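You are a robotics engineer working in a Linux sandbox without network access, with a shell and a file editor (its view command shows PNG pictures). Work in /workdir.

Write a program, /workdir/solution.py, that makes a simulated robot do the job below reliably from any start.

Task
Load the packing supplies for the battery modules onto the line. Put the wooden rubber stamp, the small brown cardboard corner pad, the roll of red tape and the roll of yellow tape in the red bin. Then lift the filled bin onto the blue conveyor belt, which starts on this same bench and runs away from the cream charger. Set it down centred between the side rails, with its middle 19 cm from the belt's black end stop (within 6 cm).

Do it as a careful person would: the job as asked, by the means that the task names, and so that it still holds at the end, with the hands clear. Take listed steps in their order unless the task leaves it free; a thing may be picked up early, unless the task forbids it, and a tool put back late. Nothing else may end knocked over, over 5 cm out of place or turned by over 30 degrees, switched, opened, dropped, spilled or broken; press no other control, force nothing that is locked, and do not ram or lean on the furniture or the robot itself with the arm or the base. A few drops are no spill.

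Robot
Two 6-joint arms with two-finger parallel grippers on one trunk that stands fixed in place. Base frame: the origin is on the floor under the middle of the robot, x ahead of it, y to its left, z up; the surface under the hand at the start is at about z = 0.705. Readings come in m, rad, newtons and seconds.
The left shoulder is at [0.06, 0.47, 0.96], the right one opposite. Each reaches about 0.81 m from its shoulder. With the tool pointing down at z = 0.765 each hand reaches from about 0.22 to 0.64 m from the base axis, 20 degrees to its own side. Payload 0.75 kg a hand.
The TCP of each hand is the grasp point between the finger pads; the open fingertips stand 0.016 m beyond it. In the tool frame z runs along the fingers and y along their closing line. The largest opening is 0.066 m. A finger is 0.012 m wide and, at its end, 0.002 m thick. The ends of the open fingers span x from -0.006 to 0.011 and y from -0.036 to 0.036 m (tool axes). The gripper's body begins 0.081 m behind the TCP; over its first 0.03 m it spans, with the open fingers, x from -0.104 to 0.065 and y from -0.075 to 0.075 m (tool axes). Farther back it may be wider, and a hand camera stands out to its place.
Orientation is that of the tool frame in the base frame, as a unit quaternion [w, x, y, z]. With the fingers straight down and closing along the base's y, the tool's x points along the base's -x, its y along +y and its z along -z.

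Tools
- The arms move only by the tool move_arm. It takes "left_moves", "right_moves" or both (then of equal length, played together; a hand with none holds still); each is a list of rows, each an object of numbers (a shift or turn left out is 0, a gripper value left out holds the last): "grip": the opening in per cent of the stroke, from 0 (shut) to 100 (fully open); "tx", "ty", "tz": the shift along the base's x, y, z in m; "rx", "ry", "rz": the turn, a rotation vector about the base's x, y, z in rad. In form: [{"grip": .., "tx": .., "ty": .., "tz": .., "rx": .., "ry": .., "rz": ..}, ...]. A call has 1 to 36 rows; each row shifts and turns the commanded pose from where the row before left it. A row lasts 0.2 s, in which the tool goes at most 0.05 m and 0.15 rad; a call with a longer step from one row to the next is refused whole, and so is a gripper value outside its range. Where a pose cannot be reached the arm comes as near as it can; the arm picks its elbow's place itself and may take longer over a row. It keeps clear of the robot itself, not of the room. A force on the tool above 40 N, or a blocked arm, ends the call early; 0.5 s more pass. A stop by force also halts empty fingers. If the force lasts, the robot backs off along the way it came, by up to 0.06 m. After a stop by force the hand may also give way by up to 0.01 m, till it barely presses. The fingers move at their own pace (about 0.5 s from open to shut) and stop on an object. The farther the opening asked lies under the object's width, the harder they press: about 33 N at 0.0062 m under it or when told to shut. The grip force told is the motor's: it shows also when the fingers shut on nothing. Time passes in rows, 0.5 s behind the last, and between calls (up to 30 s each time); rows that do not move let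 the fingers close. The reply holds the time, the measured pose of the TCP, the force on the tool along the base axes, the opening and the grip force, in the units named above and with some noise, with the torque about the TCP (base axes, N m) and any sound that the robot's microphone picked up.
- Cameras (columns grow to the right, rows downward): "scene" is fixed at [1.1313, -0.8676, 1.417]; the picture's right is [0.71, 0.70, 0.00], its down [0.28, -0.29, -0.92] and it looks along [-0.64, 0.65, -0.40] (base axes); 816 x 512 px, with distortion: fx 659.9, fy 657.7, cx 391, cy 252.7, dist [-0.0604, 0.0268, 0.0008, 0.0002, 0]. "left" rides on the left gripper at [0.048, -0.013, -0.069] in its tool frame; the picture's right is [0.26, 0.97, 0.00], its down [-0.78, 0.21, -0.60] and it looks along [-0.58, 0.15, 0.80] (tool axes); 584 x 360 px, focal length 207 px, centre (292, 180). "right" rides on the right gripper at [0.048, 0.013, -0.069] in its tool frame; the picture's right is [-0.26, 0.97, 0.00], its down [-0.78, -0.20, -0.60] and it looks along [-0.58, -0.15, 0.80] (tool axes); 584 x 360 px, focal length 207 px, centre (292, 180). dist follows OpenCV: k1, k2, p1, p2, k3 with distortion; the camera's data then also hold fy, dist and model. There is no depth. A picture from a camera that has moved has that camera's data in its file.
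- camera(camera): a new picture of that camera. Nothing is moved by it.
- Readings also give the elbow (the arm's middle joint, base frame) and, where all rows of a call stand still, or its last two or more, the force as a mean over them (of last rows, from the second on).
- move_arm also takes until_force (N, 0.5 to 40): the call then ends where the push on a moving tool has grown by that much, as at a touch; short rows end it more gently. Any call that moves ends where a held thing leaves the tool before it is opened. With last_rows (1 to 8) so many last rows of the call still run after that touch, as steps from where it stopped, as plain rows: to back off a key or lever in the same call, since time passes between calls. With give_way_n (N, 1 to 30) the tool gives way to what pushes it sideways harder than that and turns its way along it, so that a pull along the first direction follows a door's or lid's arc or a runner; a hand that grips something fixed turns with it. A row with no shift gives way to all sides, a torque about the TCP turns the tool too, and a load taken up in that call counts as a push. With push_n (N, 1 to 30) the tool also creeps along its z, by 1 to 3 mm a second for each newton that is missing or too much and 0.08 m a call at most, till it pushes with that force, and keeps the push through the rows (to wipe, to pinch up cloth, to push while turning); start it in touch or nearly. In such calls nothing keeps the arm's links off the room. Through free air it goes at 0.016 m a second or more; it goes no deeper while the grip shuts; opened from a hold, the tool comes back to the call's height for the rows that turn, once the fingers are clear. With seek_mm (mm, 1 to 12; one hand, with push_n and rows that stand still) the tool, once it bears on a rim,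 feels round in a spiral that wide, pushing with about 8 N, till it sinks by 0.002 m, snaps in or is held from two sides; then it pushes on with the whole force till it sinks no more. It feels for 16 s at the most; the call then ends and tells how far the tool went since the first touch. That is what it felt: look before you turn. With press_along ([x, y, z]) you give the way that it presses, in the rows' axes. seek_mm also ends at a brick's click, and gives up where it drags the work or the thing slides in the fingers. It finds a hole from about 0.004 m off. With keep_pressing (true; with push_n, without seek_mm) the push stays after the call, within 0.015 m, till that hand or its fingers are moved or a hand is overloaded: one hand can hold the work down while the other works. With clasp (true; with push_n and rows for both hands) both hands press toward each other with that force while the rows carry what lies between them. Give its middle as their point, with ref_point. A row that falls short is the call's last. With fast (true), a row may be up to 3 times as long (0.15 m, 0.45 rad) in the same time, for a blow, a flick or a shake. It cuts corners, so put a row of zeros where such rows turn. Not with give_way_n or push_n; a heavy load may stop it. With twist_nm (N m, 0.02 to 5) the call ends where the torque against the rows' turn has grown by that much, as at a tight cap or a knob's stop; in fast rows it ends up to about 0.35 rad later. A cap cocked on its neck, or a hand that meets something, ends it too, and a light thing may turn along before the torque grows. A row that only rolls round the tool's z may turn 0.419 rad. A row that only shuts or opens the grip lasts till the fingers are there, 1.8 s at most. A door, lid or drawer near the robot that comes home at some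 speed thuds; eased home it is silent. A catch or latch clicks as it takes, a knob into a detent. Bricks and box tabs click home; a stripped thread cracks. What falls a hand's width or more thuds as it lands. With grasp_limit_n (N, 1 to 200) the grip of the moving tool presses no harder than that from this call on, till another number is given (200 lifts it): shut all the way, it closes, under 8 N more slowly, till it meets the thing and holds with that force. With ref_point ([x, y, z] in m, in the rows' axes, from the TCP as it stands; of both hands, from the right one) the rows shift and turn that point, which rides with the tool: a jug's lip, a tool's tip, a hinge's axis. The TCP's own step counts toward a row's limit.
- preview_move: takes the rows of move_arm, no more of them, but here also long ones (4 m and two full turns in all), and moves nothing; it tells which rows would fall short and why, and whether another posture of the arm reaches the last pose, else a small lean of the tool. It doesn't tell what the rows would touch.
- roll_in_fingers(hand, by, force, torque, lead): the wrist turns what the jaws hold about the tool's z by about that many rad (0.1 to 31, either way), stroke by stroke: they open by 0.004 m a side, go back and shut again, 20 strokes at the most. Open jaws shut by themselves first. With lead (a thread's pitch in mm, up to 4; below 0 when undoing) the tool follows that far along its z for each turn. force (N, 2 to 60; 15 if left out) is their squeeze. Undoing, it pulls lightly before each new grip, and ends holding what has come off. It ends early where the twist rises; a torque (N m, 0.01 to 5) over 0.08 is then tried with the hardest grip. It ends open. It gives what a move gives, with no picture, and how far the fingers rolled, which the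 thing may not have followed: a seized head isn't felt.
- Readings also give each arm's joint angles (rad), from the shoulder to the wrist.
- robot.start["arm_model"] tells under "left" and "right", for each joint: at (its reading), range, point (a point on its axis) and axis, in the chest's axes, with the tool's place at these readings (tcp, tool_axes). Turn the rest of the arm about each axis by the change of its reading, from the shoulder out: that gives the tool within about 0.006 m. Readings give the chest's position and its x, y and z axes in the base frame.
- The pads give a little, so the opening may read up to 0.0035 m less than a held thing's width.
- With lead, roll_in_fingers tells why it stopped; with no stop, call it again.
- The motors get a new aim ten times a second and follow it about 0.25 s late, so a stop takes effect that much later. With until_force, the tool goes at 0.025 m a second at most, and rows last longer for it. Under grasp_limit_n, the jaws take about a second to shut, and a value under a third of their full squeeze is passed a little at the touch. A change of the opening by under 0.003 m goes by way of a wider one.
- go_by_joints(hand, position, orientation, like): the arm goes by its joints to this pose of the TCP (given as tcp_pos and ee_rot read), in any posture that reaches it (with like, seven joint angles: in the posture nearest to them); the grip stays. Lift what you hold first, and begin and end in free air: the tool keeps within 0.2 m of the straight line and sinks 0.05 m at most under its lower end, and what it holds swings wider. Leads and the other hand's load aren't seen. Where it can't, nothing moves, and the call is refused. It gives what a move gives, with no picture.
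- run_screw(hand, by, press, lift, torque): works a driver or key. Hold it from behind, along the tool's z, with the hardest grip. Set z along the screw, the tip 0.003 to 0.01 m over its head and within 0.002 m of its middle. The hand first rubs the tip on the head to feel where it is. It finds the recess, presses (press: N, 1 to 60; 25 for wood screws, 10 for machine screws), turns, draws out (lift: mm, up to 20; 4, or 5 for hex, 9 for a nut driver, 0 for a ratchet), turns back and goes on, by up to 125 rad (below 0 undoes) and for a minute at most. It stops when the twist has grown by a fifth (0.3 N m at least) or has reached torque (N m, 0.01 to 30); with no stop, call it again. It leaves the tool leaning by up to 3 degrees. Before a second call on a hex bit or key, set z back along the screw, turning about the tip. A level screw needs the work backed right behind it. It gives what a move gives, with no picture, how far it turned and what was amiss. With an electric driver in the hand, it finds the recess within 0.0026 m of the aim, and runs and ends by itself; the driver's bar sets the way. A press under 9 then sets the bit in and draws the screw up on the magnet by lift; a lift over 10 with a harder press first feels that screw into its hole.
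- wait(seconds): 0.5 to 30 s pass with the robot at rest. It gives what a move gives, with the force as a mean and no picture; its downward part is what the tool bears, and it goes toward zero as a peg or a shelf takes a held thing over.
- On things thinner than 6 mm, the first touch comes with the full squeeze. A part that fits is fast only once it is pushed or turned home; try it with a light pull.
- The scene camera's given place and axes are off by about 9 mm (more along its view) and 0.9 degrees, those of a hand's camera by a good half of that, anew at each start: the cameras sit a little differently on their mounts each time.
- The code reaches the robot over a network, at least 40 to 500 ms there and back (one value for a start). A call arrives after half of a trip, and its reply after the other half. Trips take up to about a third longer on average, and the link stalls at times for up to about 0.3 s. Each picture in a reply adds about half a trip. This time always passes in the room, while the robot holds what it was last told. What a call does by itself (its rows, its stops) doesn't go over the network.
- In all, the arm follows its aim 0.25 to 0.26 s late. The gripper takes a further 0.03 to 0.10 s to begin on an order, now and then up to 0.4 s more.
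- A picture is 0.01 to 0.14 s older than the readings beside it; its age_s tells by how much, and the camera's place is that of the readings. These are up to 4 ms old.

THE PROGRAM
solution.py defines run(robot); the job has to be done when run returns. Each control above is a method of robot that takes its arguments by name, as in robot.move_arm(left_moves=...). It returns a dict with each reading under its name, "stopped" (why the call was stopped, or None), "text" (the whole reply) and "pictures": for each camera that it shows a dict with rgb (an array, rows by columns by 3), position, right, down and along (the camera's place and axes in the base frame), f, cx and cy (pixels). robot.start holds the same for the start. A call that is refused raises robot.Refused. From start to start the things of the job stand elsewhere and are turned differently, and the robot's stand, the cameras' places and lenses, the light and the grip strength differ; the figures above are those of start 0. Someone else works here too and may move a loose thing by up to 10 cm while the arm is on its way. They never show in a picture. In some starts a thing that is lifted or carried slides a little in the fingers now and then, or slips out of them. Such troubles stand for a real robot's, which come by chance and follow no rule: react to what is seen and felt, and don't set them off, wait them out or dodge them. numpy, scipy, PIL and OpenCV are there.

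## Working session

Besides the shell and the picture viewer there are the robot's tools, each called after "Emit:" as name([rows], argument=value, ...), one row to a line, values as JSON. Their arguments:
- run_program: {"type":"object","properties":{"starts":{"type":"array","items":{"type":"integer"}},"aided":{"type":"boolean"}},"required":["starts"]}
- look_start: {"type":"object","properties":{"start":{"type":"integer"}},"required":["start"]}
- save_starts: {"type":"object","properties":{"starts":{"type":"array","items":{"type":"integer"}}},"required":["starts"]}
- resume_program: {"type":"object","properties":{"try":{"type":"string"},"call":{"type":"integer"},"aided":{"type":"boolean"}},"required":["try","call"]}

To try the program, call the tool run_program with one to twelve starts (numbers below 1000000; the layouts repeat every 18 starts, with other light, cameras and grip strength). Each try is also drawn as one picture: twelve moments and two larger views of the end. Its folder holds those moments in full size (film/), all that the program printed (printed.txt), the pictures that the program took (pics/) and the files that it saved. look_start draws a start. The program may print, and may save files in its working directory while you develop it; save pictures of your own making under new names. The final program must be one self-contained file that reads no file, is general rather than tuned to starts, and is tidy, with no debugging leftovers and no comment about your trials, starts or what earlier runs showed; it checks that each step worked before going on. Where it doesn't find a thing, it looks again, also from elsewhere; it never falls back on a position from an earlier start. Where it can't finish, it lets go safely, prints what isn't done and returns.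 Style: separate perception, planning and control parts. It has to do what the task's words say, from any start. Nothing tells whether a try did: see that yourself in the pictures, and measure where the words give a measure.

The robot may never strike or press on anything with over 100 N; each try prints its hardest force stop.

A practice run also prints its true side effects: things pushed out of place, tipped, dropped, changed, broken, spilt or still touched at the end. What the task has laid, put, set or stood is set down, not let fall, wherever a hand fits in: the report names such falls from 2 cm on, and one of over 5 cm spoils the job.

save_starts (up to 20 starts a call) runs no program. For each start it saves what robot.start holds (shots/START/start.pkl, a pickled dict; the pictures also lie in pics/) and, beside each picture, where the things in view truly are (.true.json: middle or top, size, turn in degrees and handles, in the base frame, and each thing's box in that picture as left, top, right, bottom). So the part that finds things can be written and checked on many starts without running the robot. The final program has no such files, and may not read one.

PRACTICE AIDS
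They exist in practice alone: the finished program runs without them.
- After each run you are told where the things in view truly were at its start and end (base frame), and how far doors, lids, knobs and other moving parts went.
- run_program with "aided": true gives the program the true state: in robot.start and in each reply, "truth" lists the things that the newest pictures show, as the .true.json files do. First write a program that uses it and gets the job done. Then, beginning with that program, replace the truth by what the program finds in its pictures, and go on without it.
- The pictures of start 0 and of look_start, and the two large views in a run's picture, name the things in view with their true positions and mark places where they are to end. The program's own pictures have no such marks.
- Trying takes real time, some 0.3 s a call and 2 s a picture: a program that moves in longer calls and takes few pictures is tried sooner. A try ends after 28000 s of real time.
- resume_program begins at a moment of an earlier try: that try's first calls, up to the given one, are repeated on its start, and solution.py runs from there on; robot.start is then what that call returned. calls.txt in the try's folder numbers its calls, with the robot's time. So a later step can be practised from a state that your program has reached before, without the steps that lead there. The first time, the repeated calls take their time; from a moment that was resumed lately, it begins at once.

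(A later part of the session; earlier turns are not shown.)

View /workdir/dev/m0.png

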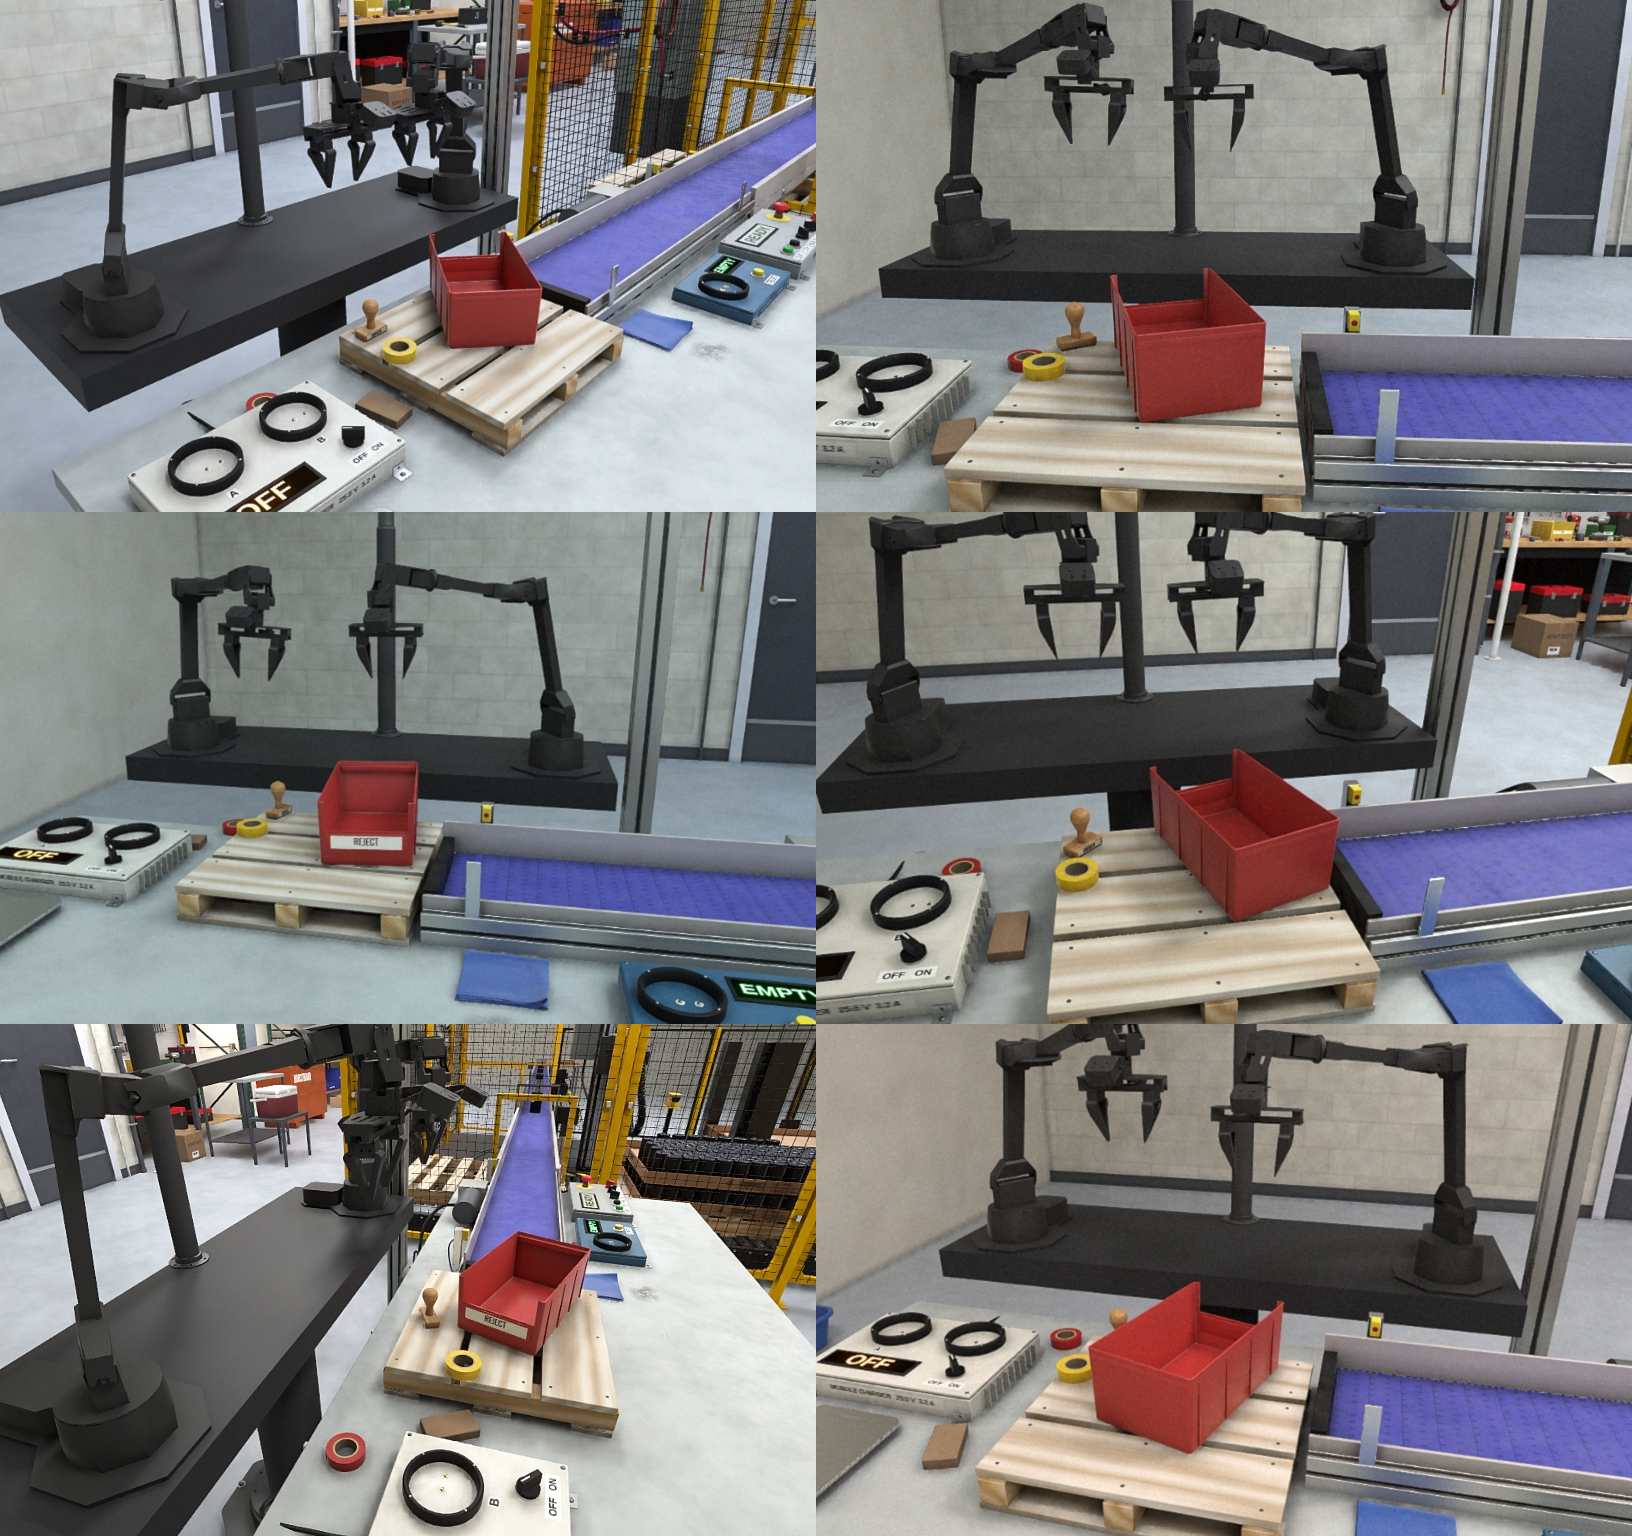

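View /workdir/dev/m1.png

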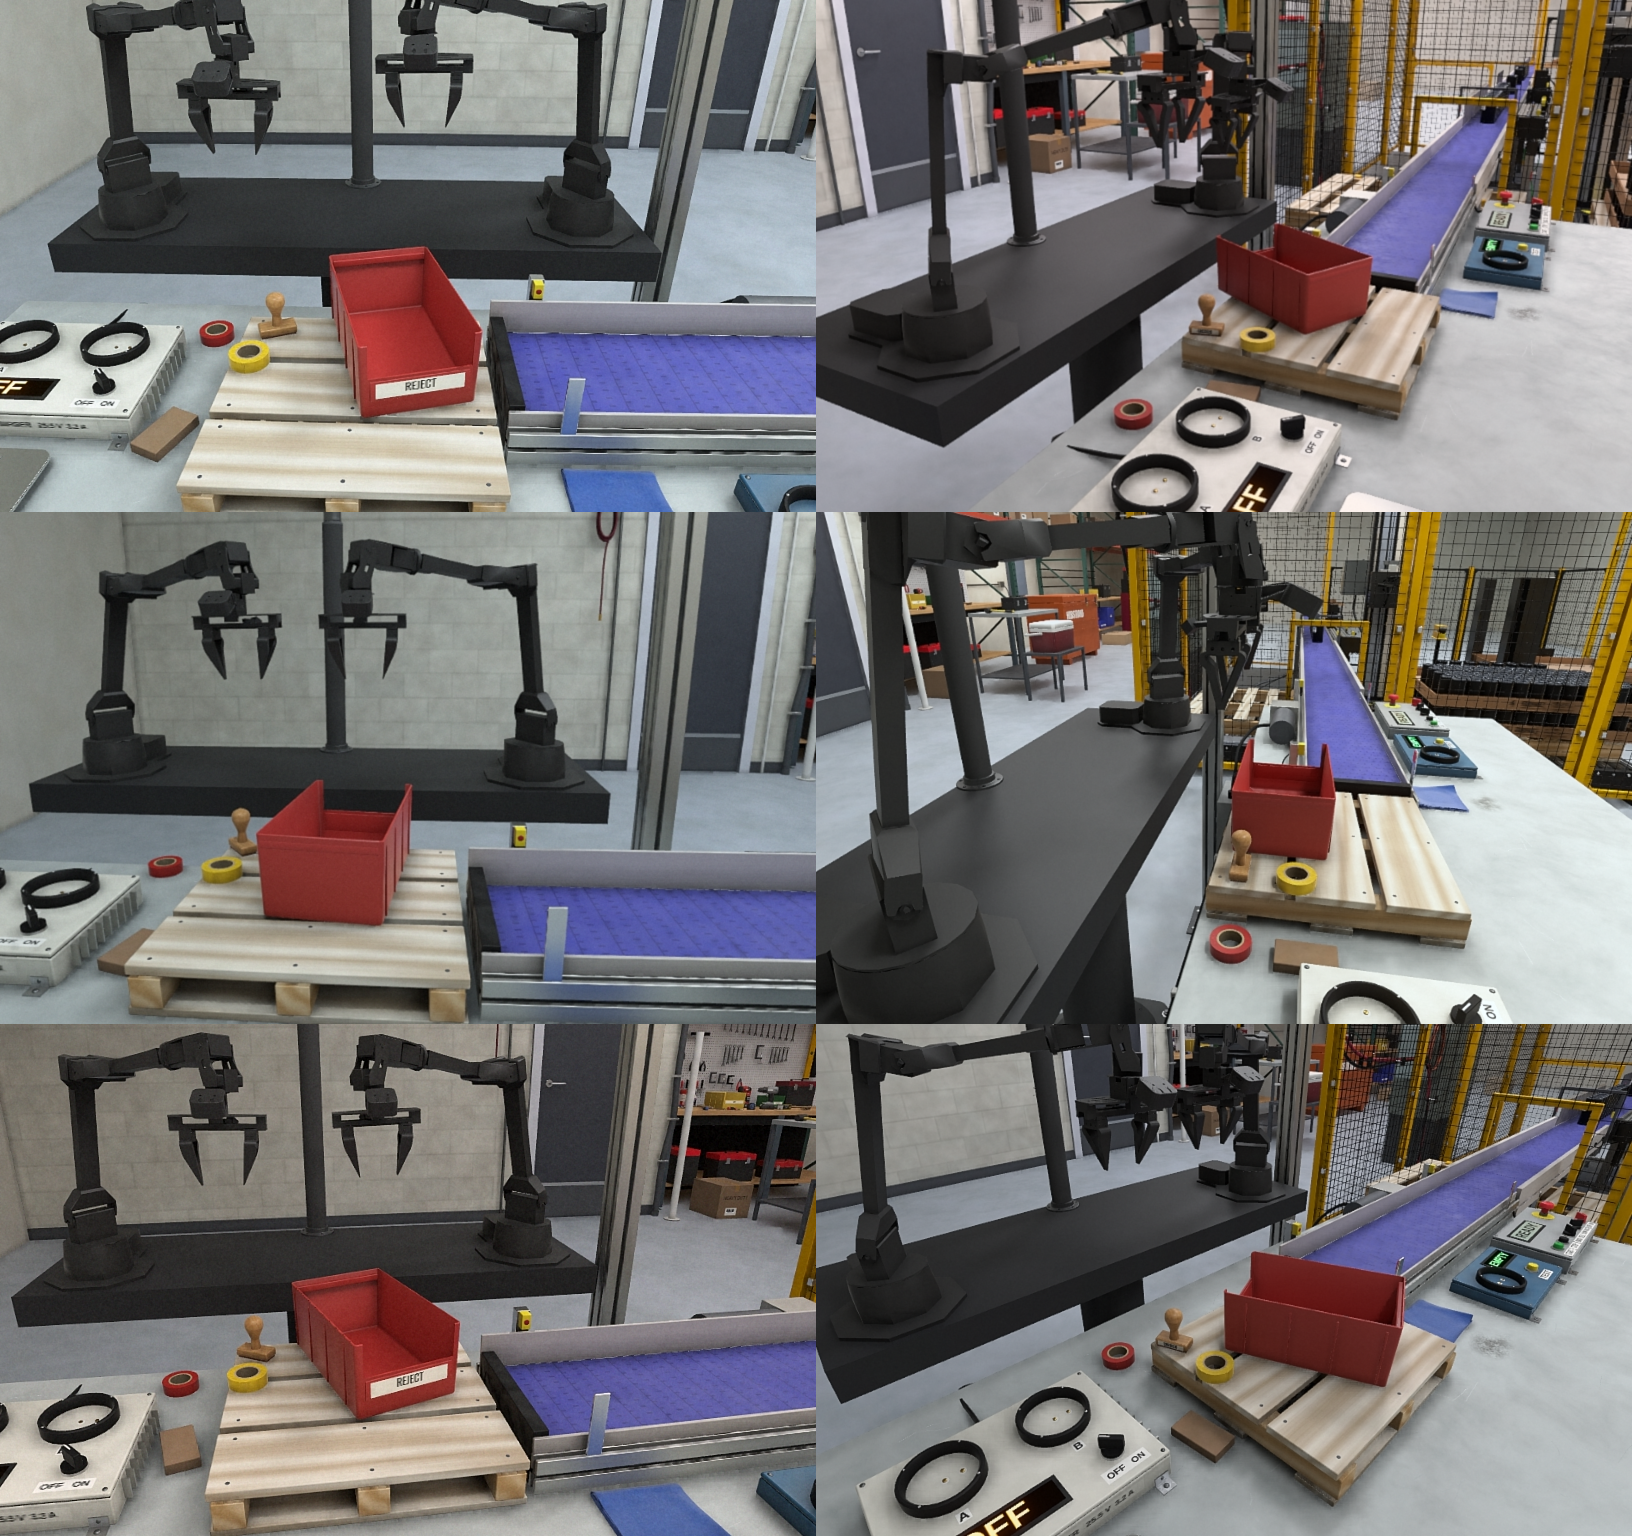

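View /workdir/dev/m2.png

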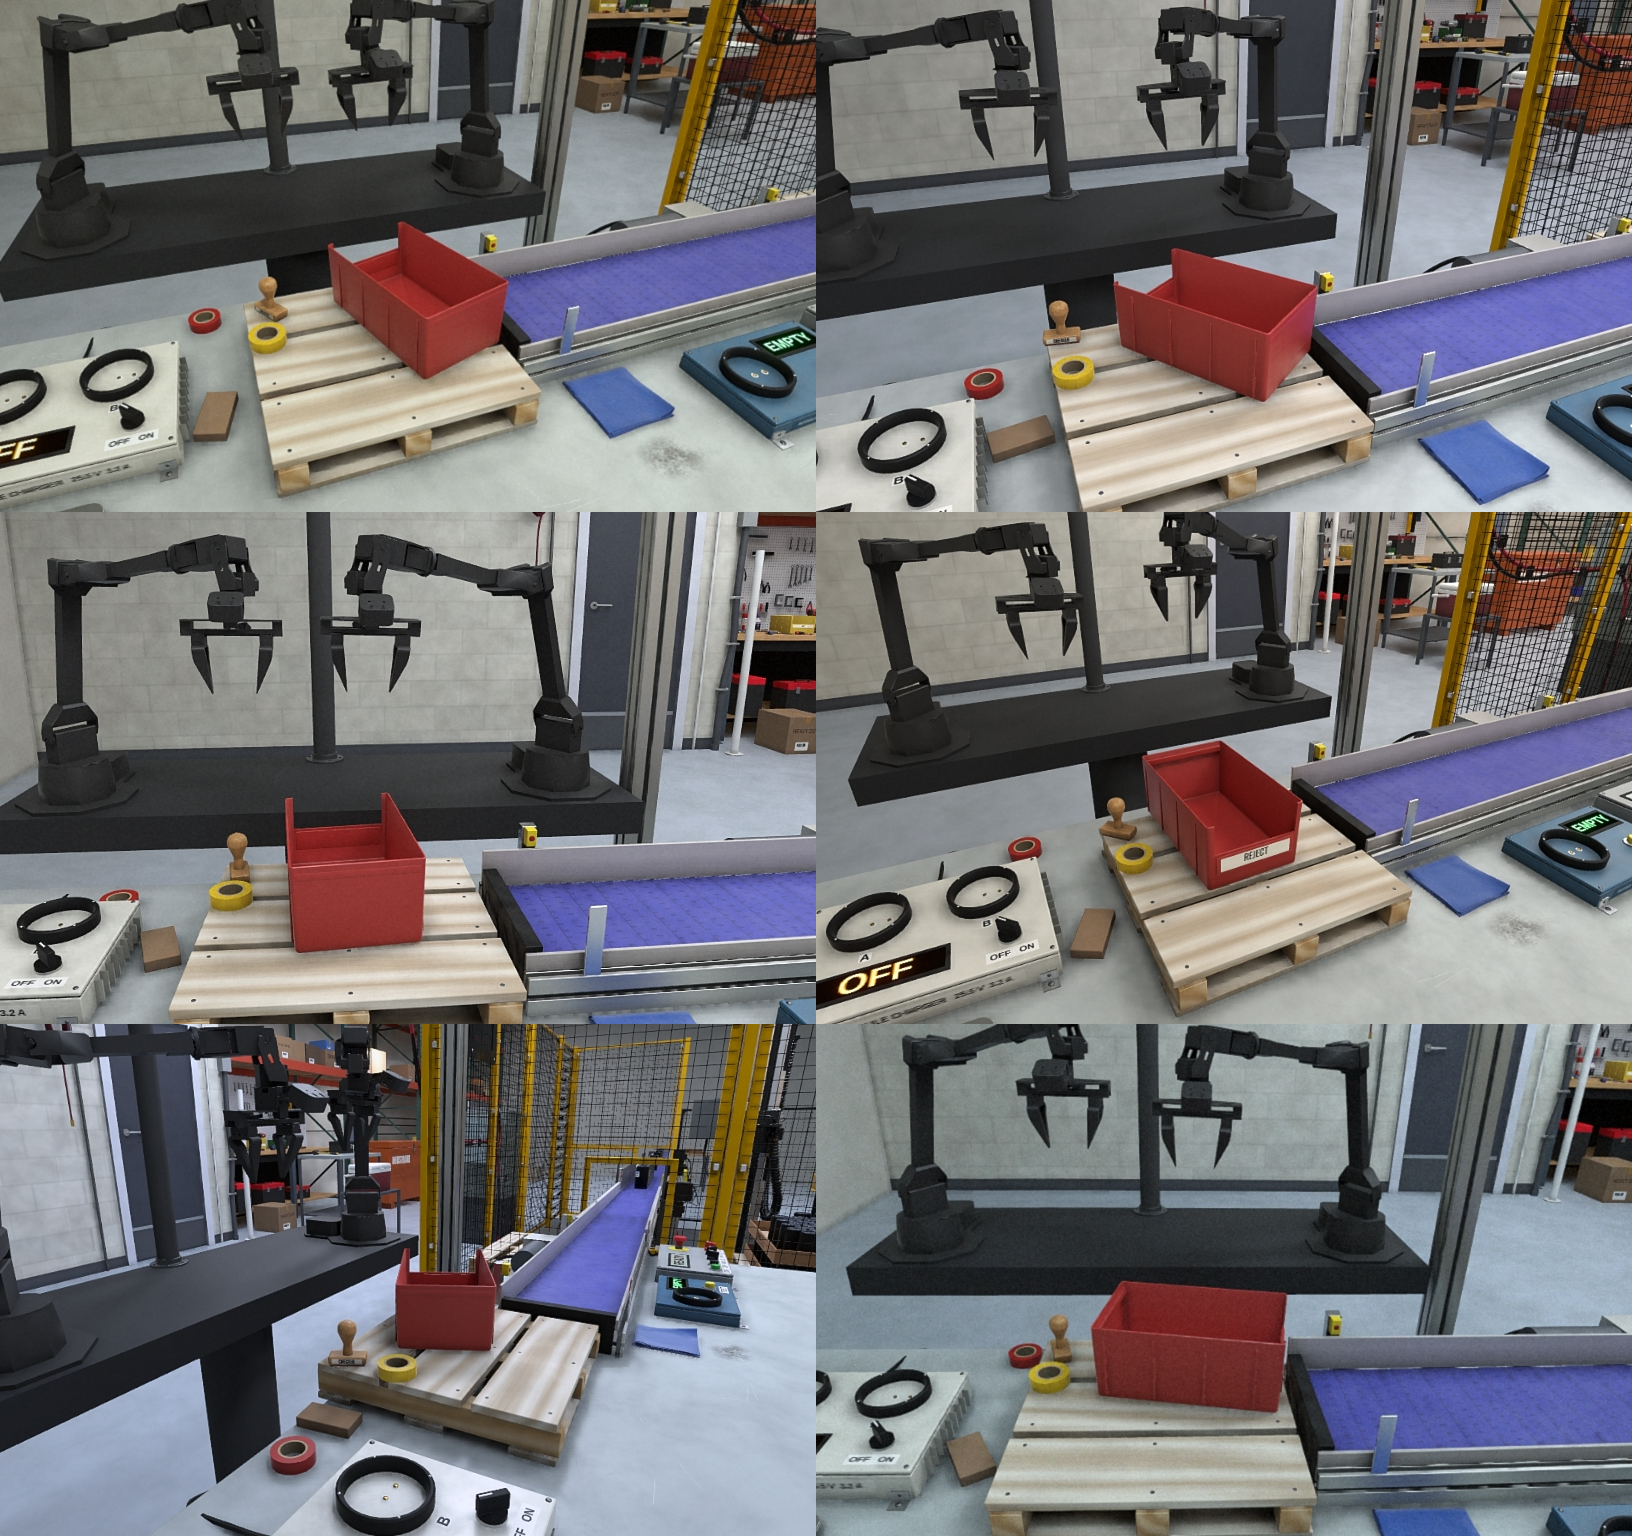

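```bash
cd /workdir; cat > dev/z.py <<'E'
import pickle, json, numpy as np
from PIL import Image
def pic(s,c): return Image.fromarray(pickle.load(open(f'shots/{s}/start.pkl','rb'))['pictures'][c]['rgb'])
im=Image.new('RGB',(1600,1200))
def g(i): return i.point(lambda v:int(255*(v/255)**0.6))
im.paste(g(pic(0,'scene').crop((280,30,480,200)).resize((800,680),Image.LANCZOS)),(0,0))
im.paste(g(pic(9,'scene').crop((340,0,540,200)).resize((680,680),Image.LANCZOS)),(800,0))
im.paste(g(pic(4,'scene').crop((320,0,500,170)).resize((540,510),Image.LANCZOS)),(0,690))
im.paste(g(pic(14,'scene').crop((160,20,440,190)).resize((840,510),Image.LANCZOS)),(600,690))
im.save('dev/z.png')
im=Image.new('RGB',(584*2,360*4))
for i,s in enumerate((1,4,9,15)):
    im.paste(pic(s,'right'),(0,360*i)); im.paste(pic(s,'left'),(584,360*i))
im.save('dev/z2.png')
E
python3 dev/z.py
```

```text
(no output)
```

View /workdir/dev/z.png

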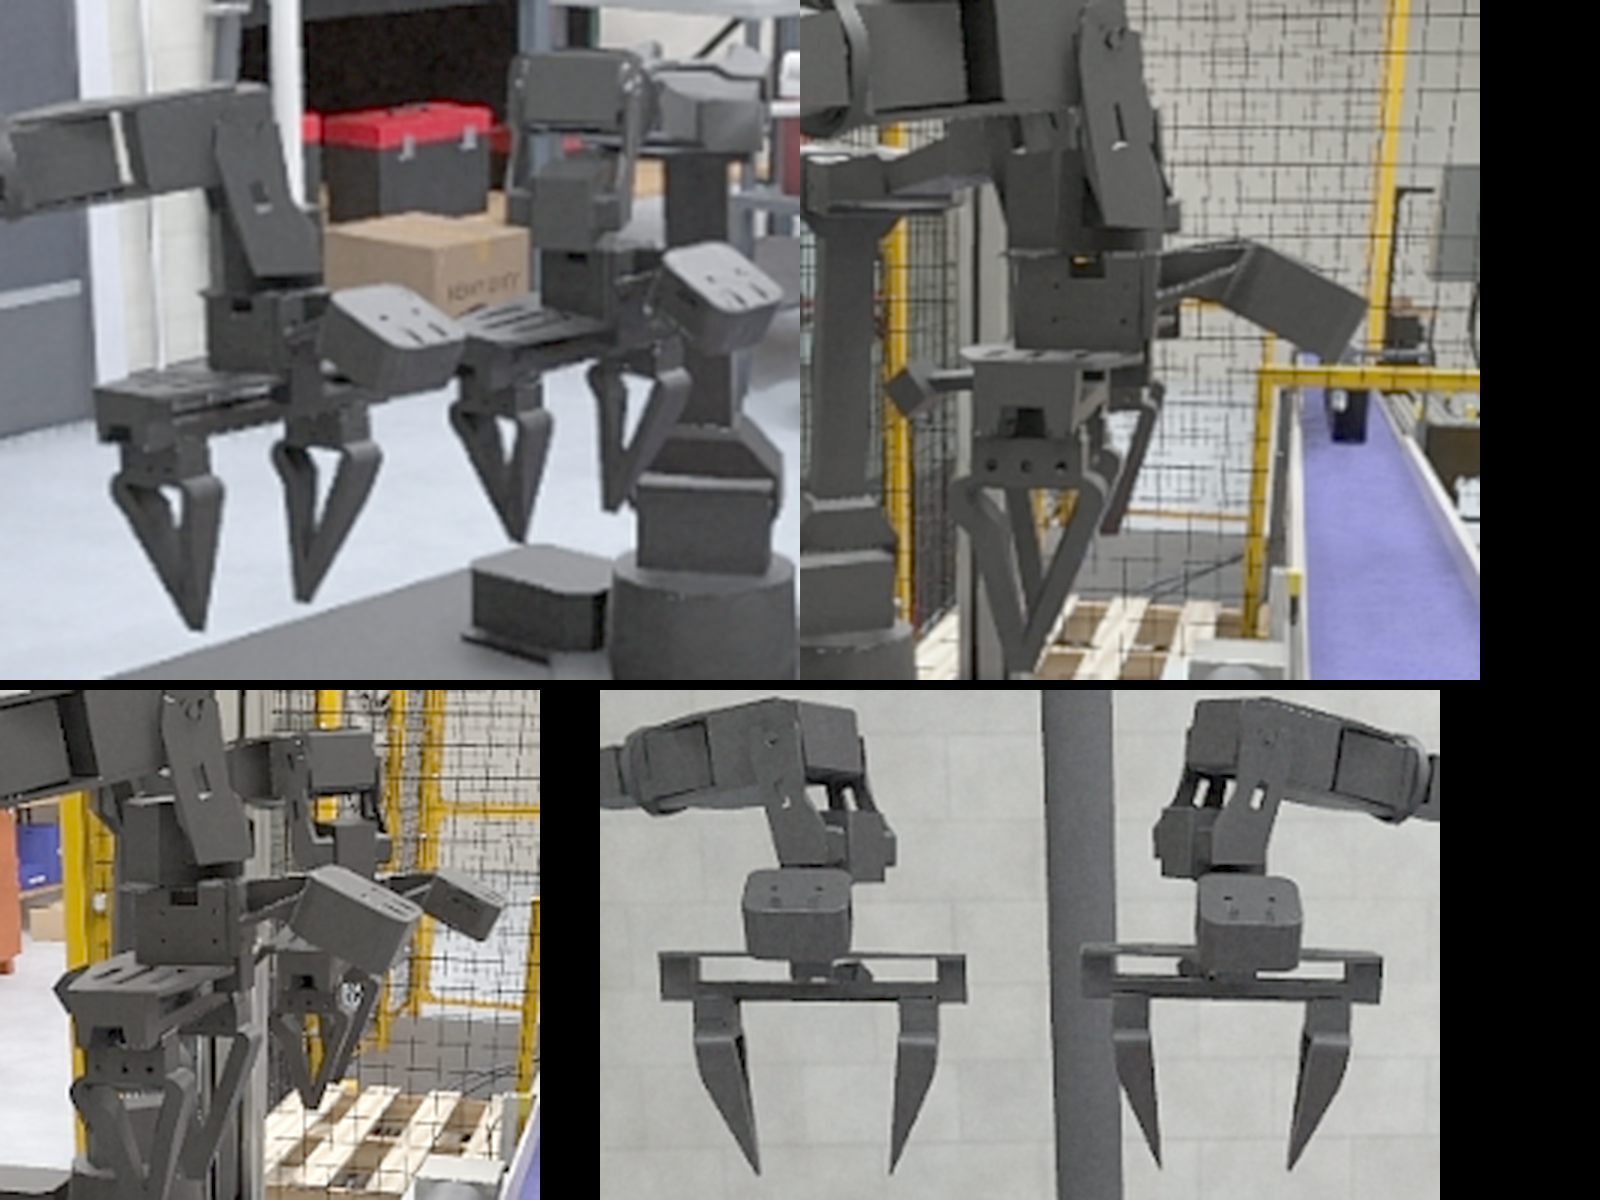

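View /workdir/dev/z2.png

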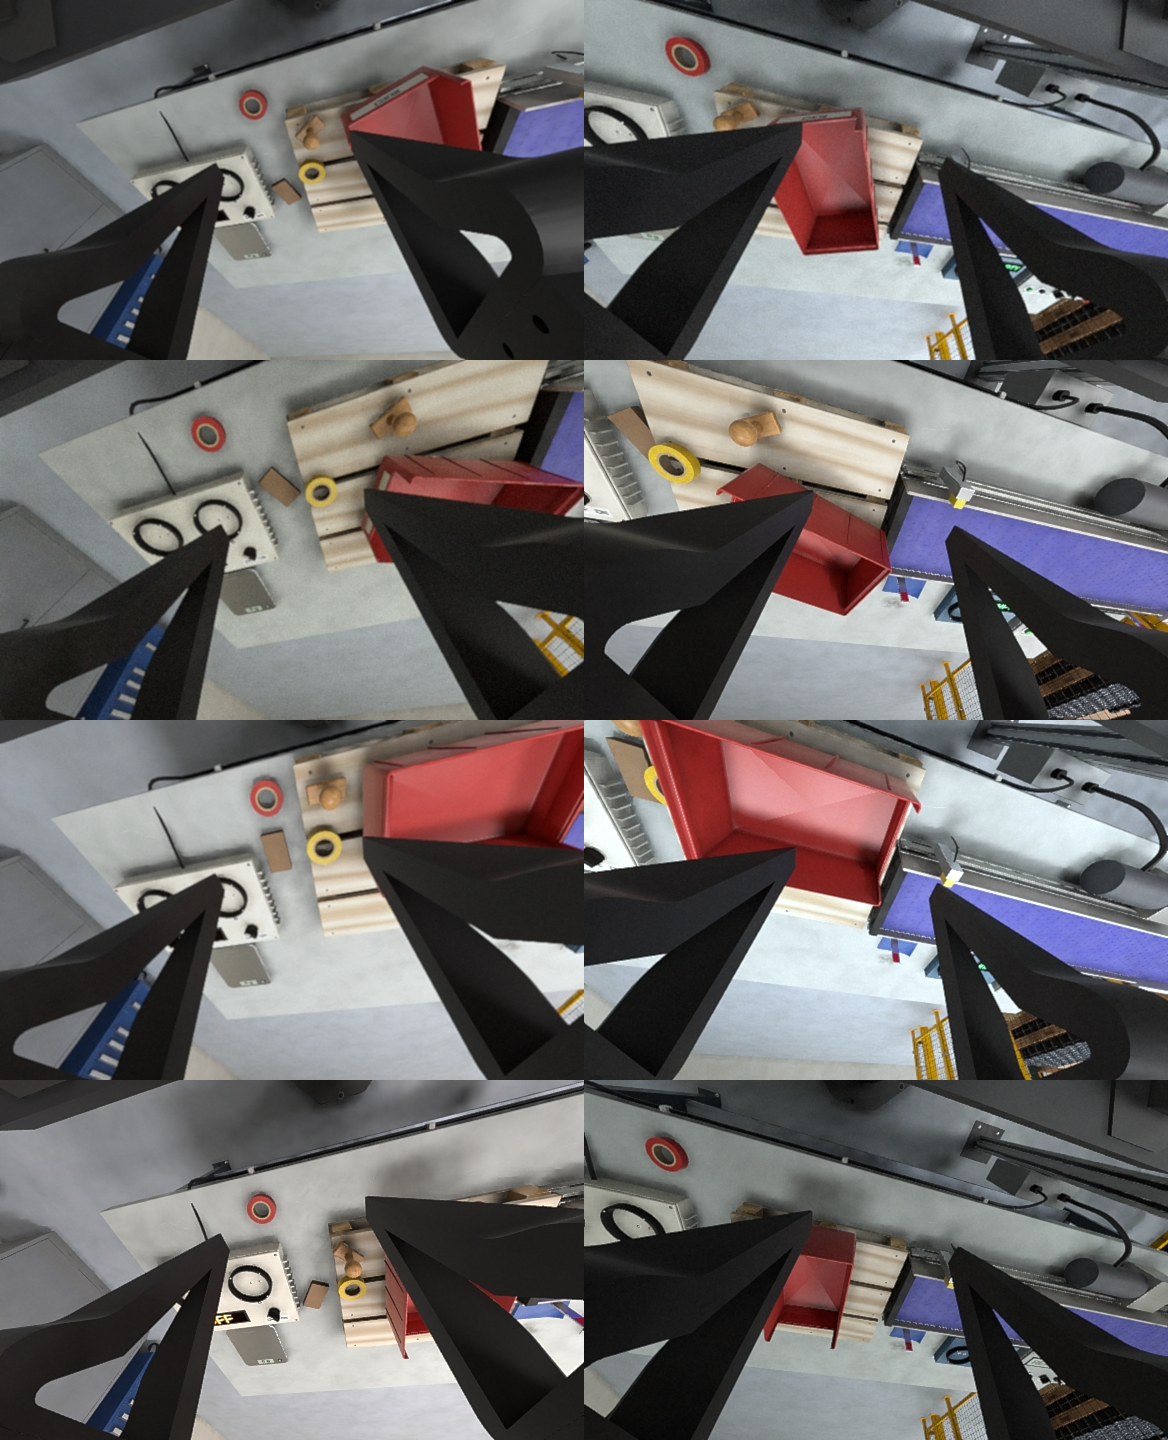

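```bash
cd /workdir; cat > dev/util.py <<'E'
import pickle, json, numpy as np, cv2
from scipy.spatial.transform import Rotation as Rot
from scipy.optimize import least_squares
def load(s): return pickle.load(open(f'/workdir/shots/{s}/start.pkl','rb'))
def truth(s,c): return json.load(open(f'/workdir/shots/{s}/pics/000_{c}.true.json'))['things']
def camRT(p):
    R=np.array([p['right'],p['down'],p['along']],float).T
    u,_,v=np.linalg.svd(R); return u@v, np.array(p['position'],float)
def proj(p,R,t,X):
    c=(np.asarray(X)-t)@R
    z=np.maximum(c[...,2],1e-3)
    x,y=c[...,0]/z,c[...,1]/z
    if 'dist' in p and p['dist'] is not None:
        k1,k2,p1,p2,k3=p['dist']; r2=x*x+y*y; d=1+k1*r2+k2*r2*r2+k3*r2**3
        x,y=x*d+2*p1*x*y+p2*(r2+2*x*x), y*d+p1*(r2+2*y*y)+2*p2*x*y
    return np.stack([p['f']*x+p['cx'],p.get('fy',p['f'])*y+p['cy']],-1)
def Rz(a): c,s=np.cos(a),np.sin(a); return np.array([[c,-s,0],[s,c,0],[0,0,1]])
def pts(th):
    sx,sy,sz=np.array(th['size'])/2
    if 'tape' in th['name']:
        a=np.linspace(0,2*np.pi,48); P=np.array([[sx*np.cos(t),sx*np.sin(t),z] for t in a for z in (-sz,sz)])
    elif 'stamp' in th['name']:
        P=[[x,y,z] for x in(-sx,sx) for y in(-sy,sy) for z in(-sz,-sz+0.02)]
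        for a in np.linspace(0,2*np.pi,24):
            for b in np.linspace(-1.5,1.57,10): P.append([0.016*np.cos(a)*np.cos(b),0.016*np.sin(a)*np.cos(b),sz-0.016+0.016*np.sin(b)])
        P=np.array(P)
    else: P=np.array([[x,y,z] for x in(-sx,sx) for y in(-sy,sy) for z in(-sz,sz)])
    return P@Rz(np.radians(th['yaw'])).T+th['centre']
def boxfit(p,things,verbose=False):
    R0,t0=camRT(p); H,W=p['rgb'].shape[:2]
    T=[(pts(t),np.array(t['box'],float),t['name']) for t in things if 'box' in t and 'size' in t and len(t['size'])==3 and t.get('tilt',0)==0]
    def res(x,v=False):
        R=Rot.from_rotvec(x[:3]).as_matrix()@R0; t=t0+x[3:]; r=[]
        for P,b,n in T:
            if ((P-t0)@R0)[:,2].min()<0.03: continue
            u=proj(p,R,t,P); bb=np.r_[u.min(0),u.max(0)]
            ok=np.array([b[0]>1,b[1]>1,b[2]<W-2,b[3]<H-2])
            if v: print('    ',n,np.round(bb-b,1),ok)
            r+=list((bb-b)[ok])
        return np.r_[r,x[3:]/0.02,x[:3]/0.2]
    s=least_squares(res,np.zeros(6),loss='soft_l1')
    if verbose: res(s.x,True)
    return s.x,np.sqrt(np.mean(s.fun**2)),len(s.fun)-6
E
cat > dev/a.py <<'E'
from util import *
np.set_printoptions(suppress=True,precision=2,linewidth=150)
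for c in ('scene','right','left'):
  for s in range(18):
    p=load(s)['pictures'][c]
    x,r,n=boxfit(p,truth(s,c),s in(0,4))
    print(c,s,np.degrees(x[:3]),x[3:]*1000,round(r,2),n,p['f'],p['cx'],p.get('dist'))
E
cd dev; python3 a.py
```

```text
     rubber stamp [-0.5 -1.   0.3  1.4] [ True  True  True  True]
     insulating tape [ 0.1  0.5 -1.  -0. ] [ True  True  True  True]
     insulating tape [ 0.8 -1.8  4.   7.8] [ True  True  True  True]
     cardboard corner pad [-1.3 -2.5  0.1 -0.3] [ True  True  True  True]
     reject bin [-0.7  3.4  0.5  2. ] [ True  True  True  True]
     small wooden pallet [ -2.3 -15.7   1.3  -0.2] [ True  True  True  True]
scene 0 [0.69 0.81 0.21] [ 17.09 -14.82  -4.51] 3.49 24 659.9 391.0 [-0.06  0.03  0.    0.    0.  ]
scene 1 [-0.37  0.36 -0.5 ] [-6.04  4.87 -4.3 ] 0.81 20 615.9 391.0 [-0.06  0.03  0.    0.    0.  ]
scene 2 [-0.11 -0.45 -0.83] [27.18 -0.73  1.25] 5.82 24 659.9 391.0 [-0.06  0.03  0.    0.    0.  ]
scene 3 [0.3  0.39 0.46] [  0.92  -8.48 -15.18] 3.04 23 596.7 391.0 [-0.06  0.03  0.    0.    0.  ]
     rubber stamp [-0.3 -0.6  1.   1.1] [ True  True  True  True]
     insulating tape [-0.2  0.3 -1.2 -0. ] [ True  True  True  True]
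     insulating tape [ 1.2 -0.1 -0.1 -1.1] [ True  True  True  True]
     cardboard corner pad [ 0.  -0.9  0.4  5.3] [ True  True  True  True]
     reject bin [-2.7  0.3  0.5  3. ] [ True  True  True  True]
     small wooden pallet [-0.9 -0.6  0.7 -0.9] [ True  True  True  True]
scene 4 [0.28 0.4  0.18] [ 4.09 -1.06  2.34] 1.36 24 462.0 391.0 [-0.06  0.03  0.    0.    0.  ]
scene 5 [ 0.01  0.36 -0.57] [25.58  5.25  0.93] 6.23 20 657.1 391.0 [-0.06  0.03  0.    0.    0.  ]
scene 6 [ 0.01  0.76 -0.05] [ -2.68 -12.75  -6.21] 0.91 23 613.6 391.0 [-0.06  0.03  0.    0.    0.  ]
scene 7 [0.17 0.77 0.61] [ 13.11 -13.2   -5.53] 3.42 24 659.9 391.0 [-0.06  0.03  0.    0.    0.  ]
scene 8 [ 0.04  0.62 -1.59] [-1.28 -1.33  0.01] 3.35 23 577.8 391.0 [-0.06  0.03  0.    0.    0.  ]
scene 9 [ 0.99 -0.6   1.48] [ -7.74 -38.51   6.07] 1.83 24 469.7 391.0 [-0.06  0.03  0.    0.    0.  ]
scene 10 [-0.13  0.79  1.05] [10.66 -2.61 -7.96] 1.88 23 568.5 391.0 [-0.06  0.03  0.    0.    0.  ]
scene 11 [-1.01 -1.01  0.39] [-2.53 -5.34  6.  ] 0.84 20 467.5 391.0 [-0.06  0.03  0.    0.    0.  ]
scene 12 [-0.02  0.03 -0.16] [ 11.28 -12.12   1.09] 3.58 24 525.3 391.0 [-0.06  0.03  0.    0.    0.  ]
scene 13 [ 0.42  1.03 -0.44] [ 6.83 -9.57 -0.53] 4.85 23 562.6 391.0 [-0.06  0.03  0.    0.    0.  ]
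scene 14 [ 0.18  0.75 -0.64] [20.86 -4.34  4.65] 2.13 23 625.1 391.0 [-0.06  0.03  0.    0.    0.  ]
scene 15 [-0.07  0.77  0.28] [  4.65 -10.64  -1.1 ] 0.99 20 489.8 391.0 [-0.06  0.03  0.    0.    0.  ]
scene 16 [-0.15  1.32 -0.37] [ 7.64  2.36 -5.58] 0.42 20 500.1 391.0 [-0.06  0.03  0.    0.    0.  ]
scene 17 [1.42 0.4  0.03] [-20.75  -3.2   -2.55] 0.94 23 584.1 391.0 [-0.06  0.03  0.    0.    0.  ]
     rubber stamp [ 0.2 -0.8  1.   1.5] [ True  True  True  True]
     insulating tape [ 0.5  0.4  0.1 -0.6] [ True  True  True  True]
     insulating tape [-0.1  0.3  0.8 -0.2] [ True  True  True  True]
     cardboard corner pad [-0.5 -1.   0.3  0.1] [ True  True  True  True]
     reject bin [-3.8 -0.7 35.2  7.4] [ True  True False  True]
     small wooden pallet [-0.4  1.1 -0.4 -0.1] [ True False  True  True]
right 0 [-1.33 -4.72  3.21] [-9.84 -0.54 -6.59] 1.66 22 207.0 292.0 None
right 1 [ 0.8  -3.41  0.25] [-18.9   -9.04   2.1 ] 15.78 20 207.0 292.0 None
right 2 [23.69  1.46  6.66] [  41.54 -221.37   11.2 ] 11.15 22 207.0 292.0 None
right 3 [ 1.05 -1.89  6.35] [ -5.33 -17.67   1.41] 17.61 24 207.0 292.0 None
     rubber stamp [-2.3  0.3  0.   2.2] [ True  True  True  True]
     insulating tape [ 0.7 -0.   0.5 -0.6] [ True  True  True  True]
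     insulating tape [ 0.2 -0.5  0.7  0.2] [ True  True  True  True]
     cardboard corner pad [-0.7 -0.4  0.2  1.3] [ True  True  True  True]
     reject bin [-3.4 -1.4 -0.2 -0.7] [ True  True False  True]
     small wooden pallet [ -0.2 -29.9   0.4   1.6] [ True False  True  True]
right 4 [ 3.72 -1.8  -1.24] [ -5.56 -11.13  -1.17] 1.06 22 207.0 292.0 None
right 5 [1.28 0.89 1.11] [-5.17 -6.3  -1.3 ] 0.86 20 207.0 292.0 None
right 6 [35.6   2.22  4.74] [   9.39 -292.29   -9.3 ] 9.24 22 207.0 292.0 None
right 7 [9.1  2.81 2.08] [ 16.23 -95.63  35.99] 5.49 22 207.0 292.0 None
right 8 [ 2.1   1.97 -2.19] [-6.1  -4.38  9.53] 0.66 24 207.0 292.0 None
right 9 [ 7.15 -0.23  4.99] [ -1.26 -64.18  11.66] 2.0 21 207.0 292.0 None
right 10 [20.3  -1.88  4.93] [  -8.19 -172.54    7.9 ] 10.93 22 207.0 292.0 None
right 11 [-0.59  0.45  3.39] [-12.76 -17.37   0.07] 9.0 20 207.0 292.0 None
right 12 [ 4.36 -0.36 -0.65] [-20.42  -8.82   2.  ] 0.84 24 207.0 292.0 None
right 13 [ 0.2 -1.5  3.5] [-23.92 -18.4   -8.91] 8.25 24 207.0 292.0 None
right 14 [-0.32 -1.2   4.14] [-3.25 -5.5  -2.41] 0.84 23 207.0 292.0 None
right 15 [0.08 2.9  2.54] [  0.03 -21.99  10.58] 4.11 20 207.0 292.0 None
right 16 [ 3.43  3.03 -0.52] [-10.99  -2.09  12.  ] 1.36 20 207.0 292.0 None
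right 17 [ 0.31  0.24 -1.95] [-1.8  -0.71 -7.19] 0.73 23 207.0 292.0 None
     rubber stamp [0.8 0.2 0.6 1.6] [ True  True  True  True]
     insulating tape [ 0.1 -0.2 -0.9 11.7] [ True  True  True  True]
     insulating tape [-30.2 -24.9   0.9  -1.4] [False False  True  True]
     cardboard corner pad [-2.2 -1.9 12.9 12. ] [ True  True  True  True]
     reject bin [-23.8  -0.7   5.7  -0.8] [ True  True  True  True]
     small wooden pallet [-0.5  0.  -3.8 -0.1] [ True  True  True  True]
left 0 [1.83 1.35 0.44] [-4.27  1.59  9.66] 6.21 22 207.0 292.0 None
left 1 [6.08 6.03 2.56] [ 27.1  -50.21  39.58] 2.98 12 207.0 292.0 None
left 2 [0.1  3.27 1.38] [-3.81 -0.02  2.84] 5.31 24 207.0 292.0 None
left 3 [ 1.84 -1.49  0.71] [-10.96 -10.44   2.36] 2.07 22 207.0 292.0 None
     rubber stamp [ 0.4 -0.6  1.5  0.8] [ True  True  True  True]
     insulating tape [ 1.8  0.6  0.5 -0.5] [ True  True  True  True]
     cardboard corner pad [-0.5 -0.3 12.6  7.4] [ True  True  True  True]
     reject bin [-18.   -4.3  -0.6  -0.9] [ True  True  True  True]
     small wooden pallet [ -3.7 -10.2  -0.5  57.3] [ True False  True  True]
left 4 [ 2.33 -1.1   0.05] [-4.25 -3.88  1.83] 12.43 19 207.0 292.0 None
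left 5 [-0.6  -3.72 -0.25] [-20.8   -8.26   4.59] 4.61 15 207.0 292.0 None
left 6 [ 1.6  -0.14 -4.41] [-4.33  5.34  8.55] 7.14 20 207.0 292.0 None
left 7 [ 0.46  3.   -1.4 ] [3.64 3.95 7.84] 5.06 19 207.0 292.0 None
left 8 [-0.17  2.27  1.52] [ 1.2  -3.1   3.47] 3.01 16 207.0 292.0 None
left 9 [1.21 0.2  3.13] [21.66 -3.27  8.79] 14.53 17 207.0 292.0 None
left 10 [ 1.57  0.39 -0.42] [ 8.56  6.41 -2.76] 3.3 16 207.0 292.0 None
left 11 [12.08  5.45  3.46] [  34.2  -100.39   56.83] 7.82 12 207.0 292.0 None
left 12 [3.9  0.83 2.72] [ 2.96 -7.7   6.71] 4.49 15 207.0 292.0 None
left 13 [ 3.75 -2.04 -2.82] [-3.83 -8.36  4.19] 6.58 16 207.0 292.0 None
left 14 [-3.05  2.76  2.01] [ 0.89  2.13 -2.13] 3.96 23 207.0 292.0 None
left 15 [ 3.28 -0.36  5.37] [-36.55 -56.92   3.56] 1.14 8 207.0 292.0 None
left 16 [3.48 2.86 2.63] [ 18.07 -38.09  26.61] 11.26 16 207.0 292.0 None
left 17 [-1.61 -0.59 -2.58] [-20.89 -12.2    4.42] 3.32 16 207.0 292.0 None
```

```bash
cd /workdir; cat > solution.py <<'E'
import numpy as np, pickle, time
from scipy.spatial.transform import Rotation as Rot
LOG=[]
def quat(q): return Rot.from_quat([q[1],q[2],q[3],q[0]]).as_matrix()
DOWN=np.diag([-1.,1,-1])
def ori(yaw=0,tilt=0,az=0):
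    a=np.radians(az)
    return Rot.from_rotvec(np.radians(tilt)*np.array([np.sin(a),-np.cos(a),0])).as_matrix()@Rot.from_euler('z',yaw,degrees=True).as_matrix()@DOWN
def run(robot):
    st={'r':robot.start}
    cmd={h:(np.array(robot.start[h+'_tcp_pos']),quat(robot.start[h+'_ee_rot'])) for h in('left','right')}
    def log(tag,r):
        st['r']=r; LOG.append((tag,r)); print(tag,r.get('time'),r.get('stopped'),list(r.get('pictures',{}).keys()))
    def go(h,p,R,grip=None):
        p0,R0=cmd[h]; d=np.array(p)-p0; w=Rot.from_matrix(R@R0.T).as_rotvec()
        n=int(max(1,np.ceil(np.linalg.norm(d)/0.03),np.ceil(np.linalg.norm(w)/0.12)))
        row=dict(zip(('tx','ty','tz','rx','ry','rz'),map(float,np.r_[d,w]/n)))
        if grip is not None: row['grip']=grip
        r=robot.move_arm(**{h+'_moves':[row]*n+[{}]*2}); cmd[h]=(np.array(p,float),R); log('go '+h,r)
        print('   err',np.round((np.array(r[h+'_tcp_pos'])-p)*1000,1),np.round(np.degrees(Rot.from_matrix(quat(r[h+'_ee_rot'])@R.T).as_rotvec()),2),r[h+'_ft_force'],r[h+'_joint angles'])
        return r
    log('start',robot.start)
    r=robot.move_arm(right_moves=[{}]); log('zero',r); print(r['text']); print(r.keys())
    r=robot.camera(camera='scene'); log('cam',r); print(r['text']); print(r.keys())
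    r=robot.wait(seconds=1); log('wait',r); print(r['text'])
    r=robot.preview_move(right_moves=[{'tx':0.5}]); print(r['text'], r.keys())
    go('left',[0.30,0.35,1.05],ori(0))
    for p,R in [([0.30,-0.2,1.0],ori(0)),([0.40,-0.2,0.95],ori(0)),([0.40,-0.25,0.90],ori(45)),([0.35,-0.15,0.98],ori(60)),([0.38,-0.02,1.0],ori(55,20,55)),([0.42,0.03,0.97],ori(55,30,55)),([0.5,-0.2,0.95],ori(90)),([0.5,-0.15,0.95],ori(130)),([0.4,-0.25,0.95],ori(-45)),([0.35,-0.3,0.85],ori(0)),([0.30,-0.2,1.0],ori(0)),([0.30,-0.35,1.05],ori(0))]:
        go('right',p,R)
    for p,R in [([0.35,0.2,1.05],ori(-40)),([0.38,0.15,0.98],ori(-40)),([0.42,0.1,0.95],ori(-40)),([0.42,0.1,0.98],ori(-90)),([0.42,0.2,0.98],ori(-130)),([0.40,0.2,1.0],ori(0)),([0.40,0.2,1.0],ori(45)),([0.40,0.25,1.0],ori(90)),([0.40,0.4,0.95],ori(0)),([0.45,0.4,0.9],ori(-60)),([0.30,0.35,1.05],ori(0))]:
        go('left',p,R)
    for g in (60,30,0,100): r=go('left',[0.30,0.35,1.05],ori(0),g); print(r['left_width'],r['left_gripper_force'])
    print(r['text'])
    pickle.dump(LOG,open('log.pkl','wb'))
E
```

```text
(no output)
```

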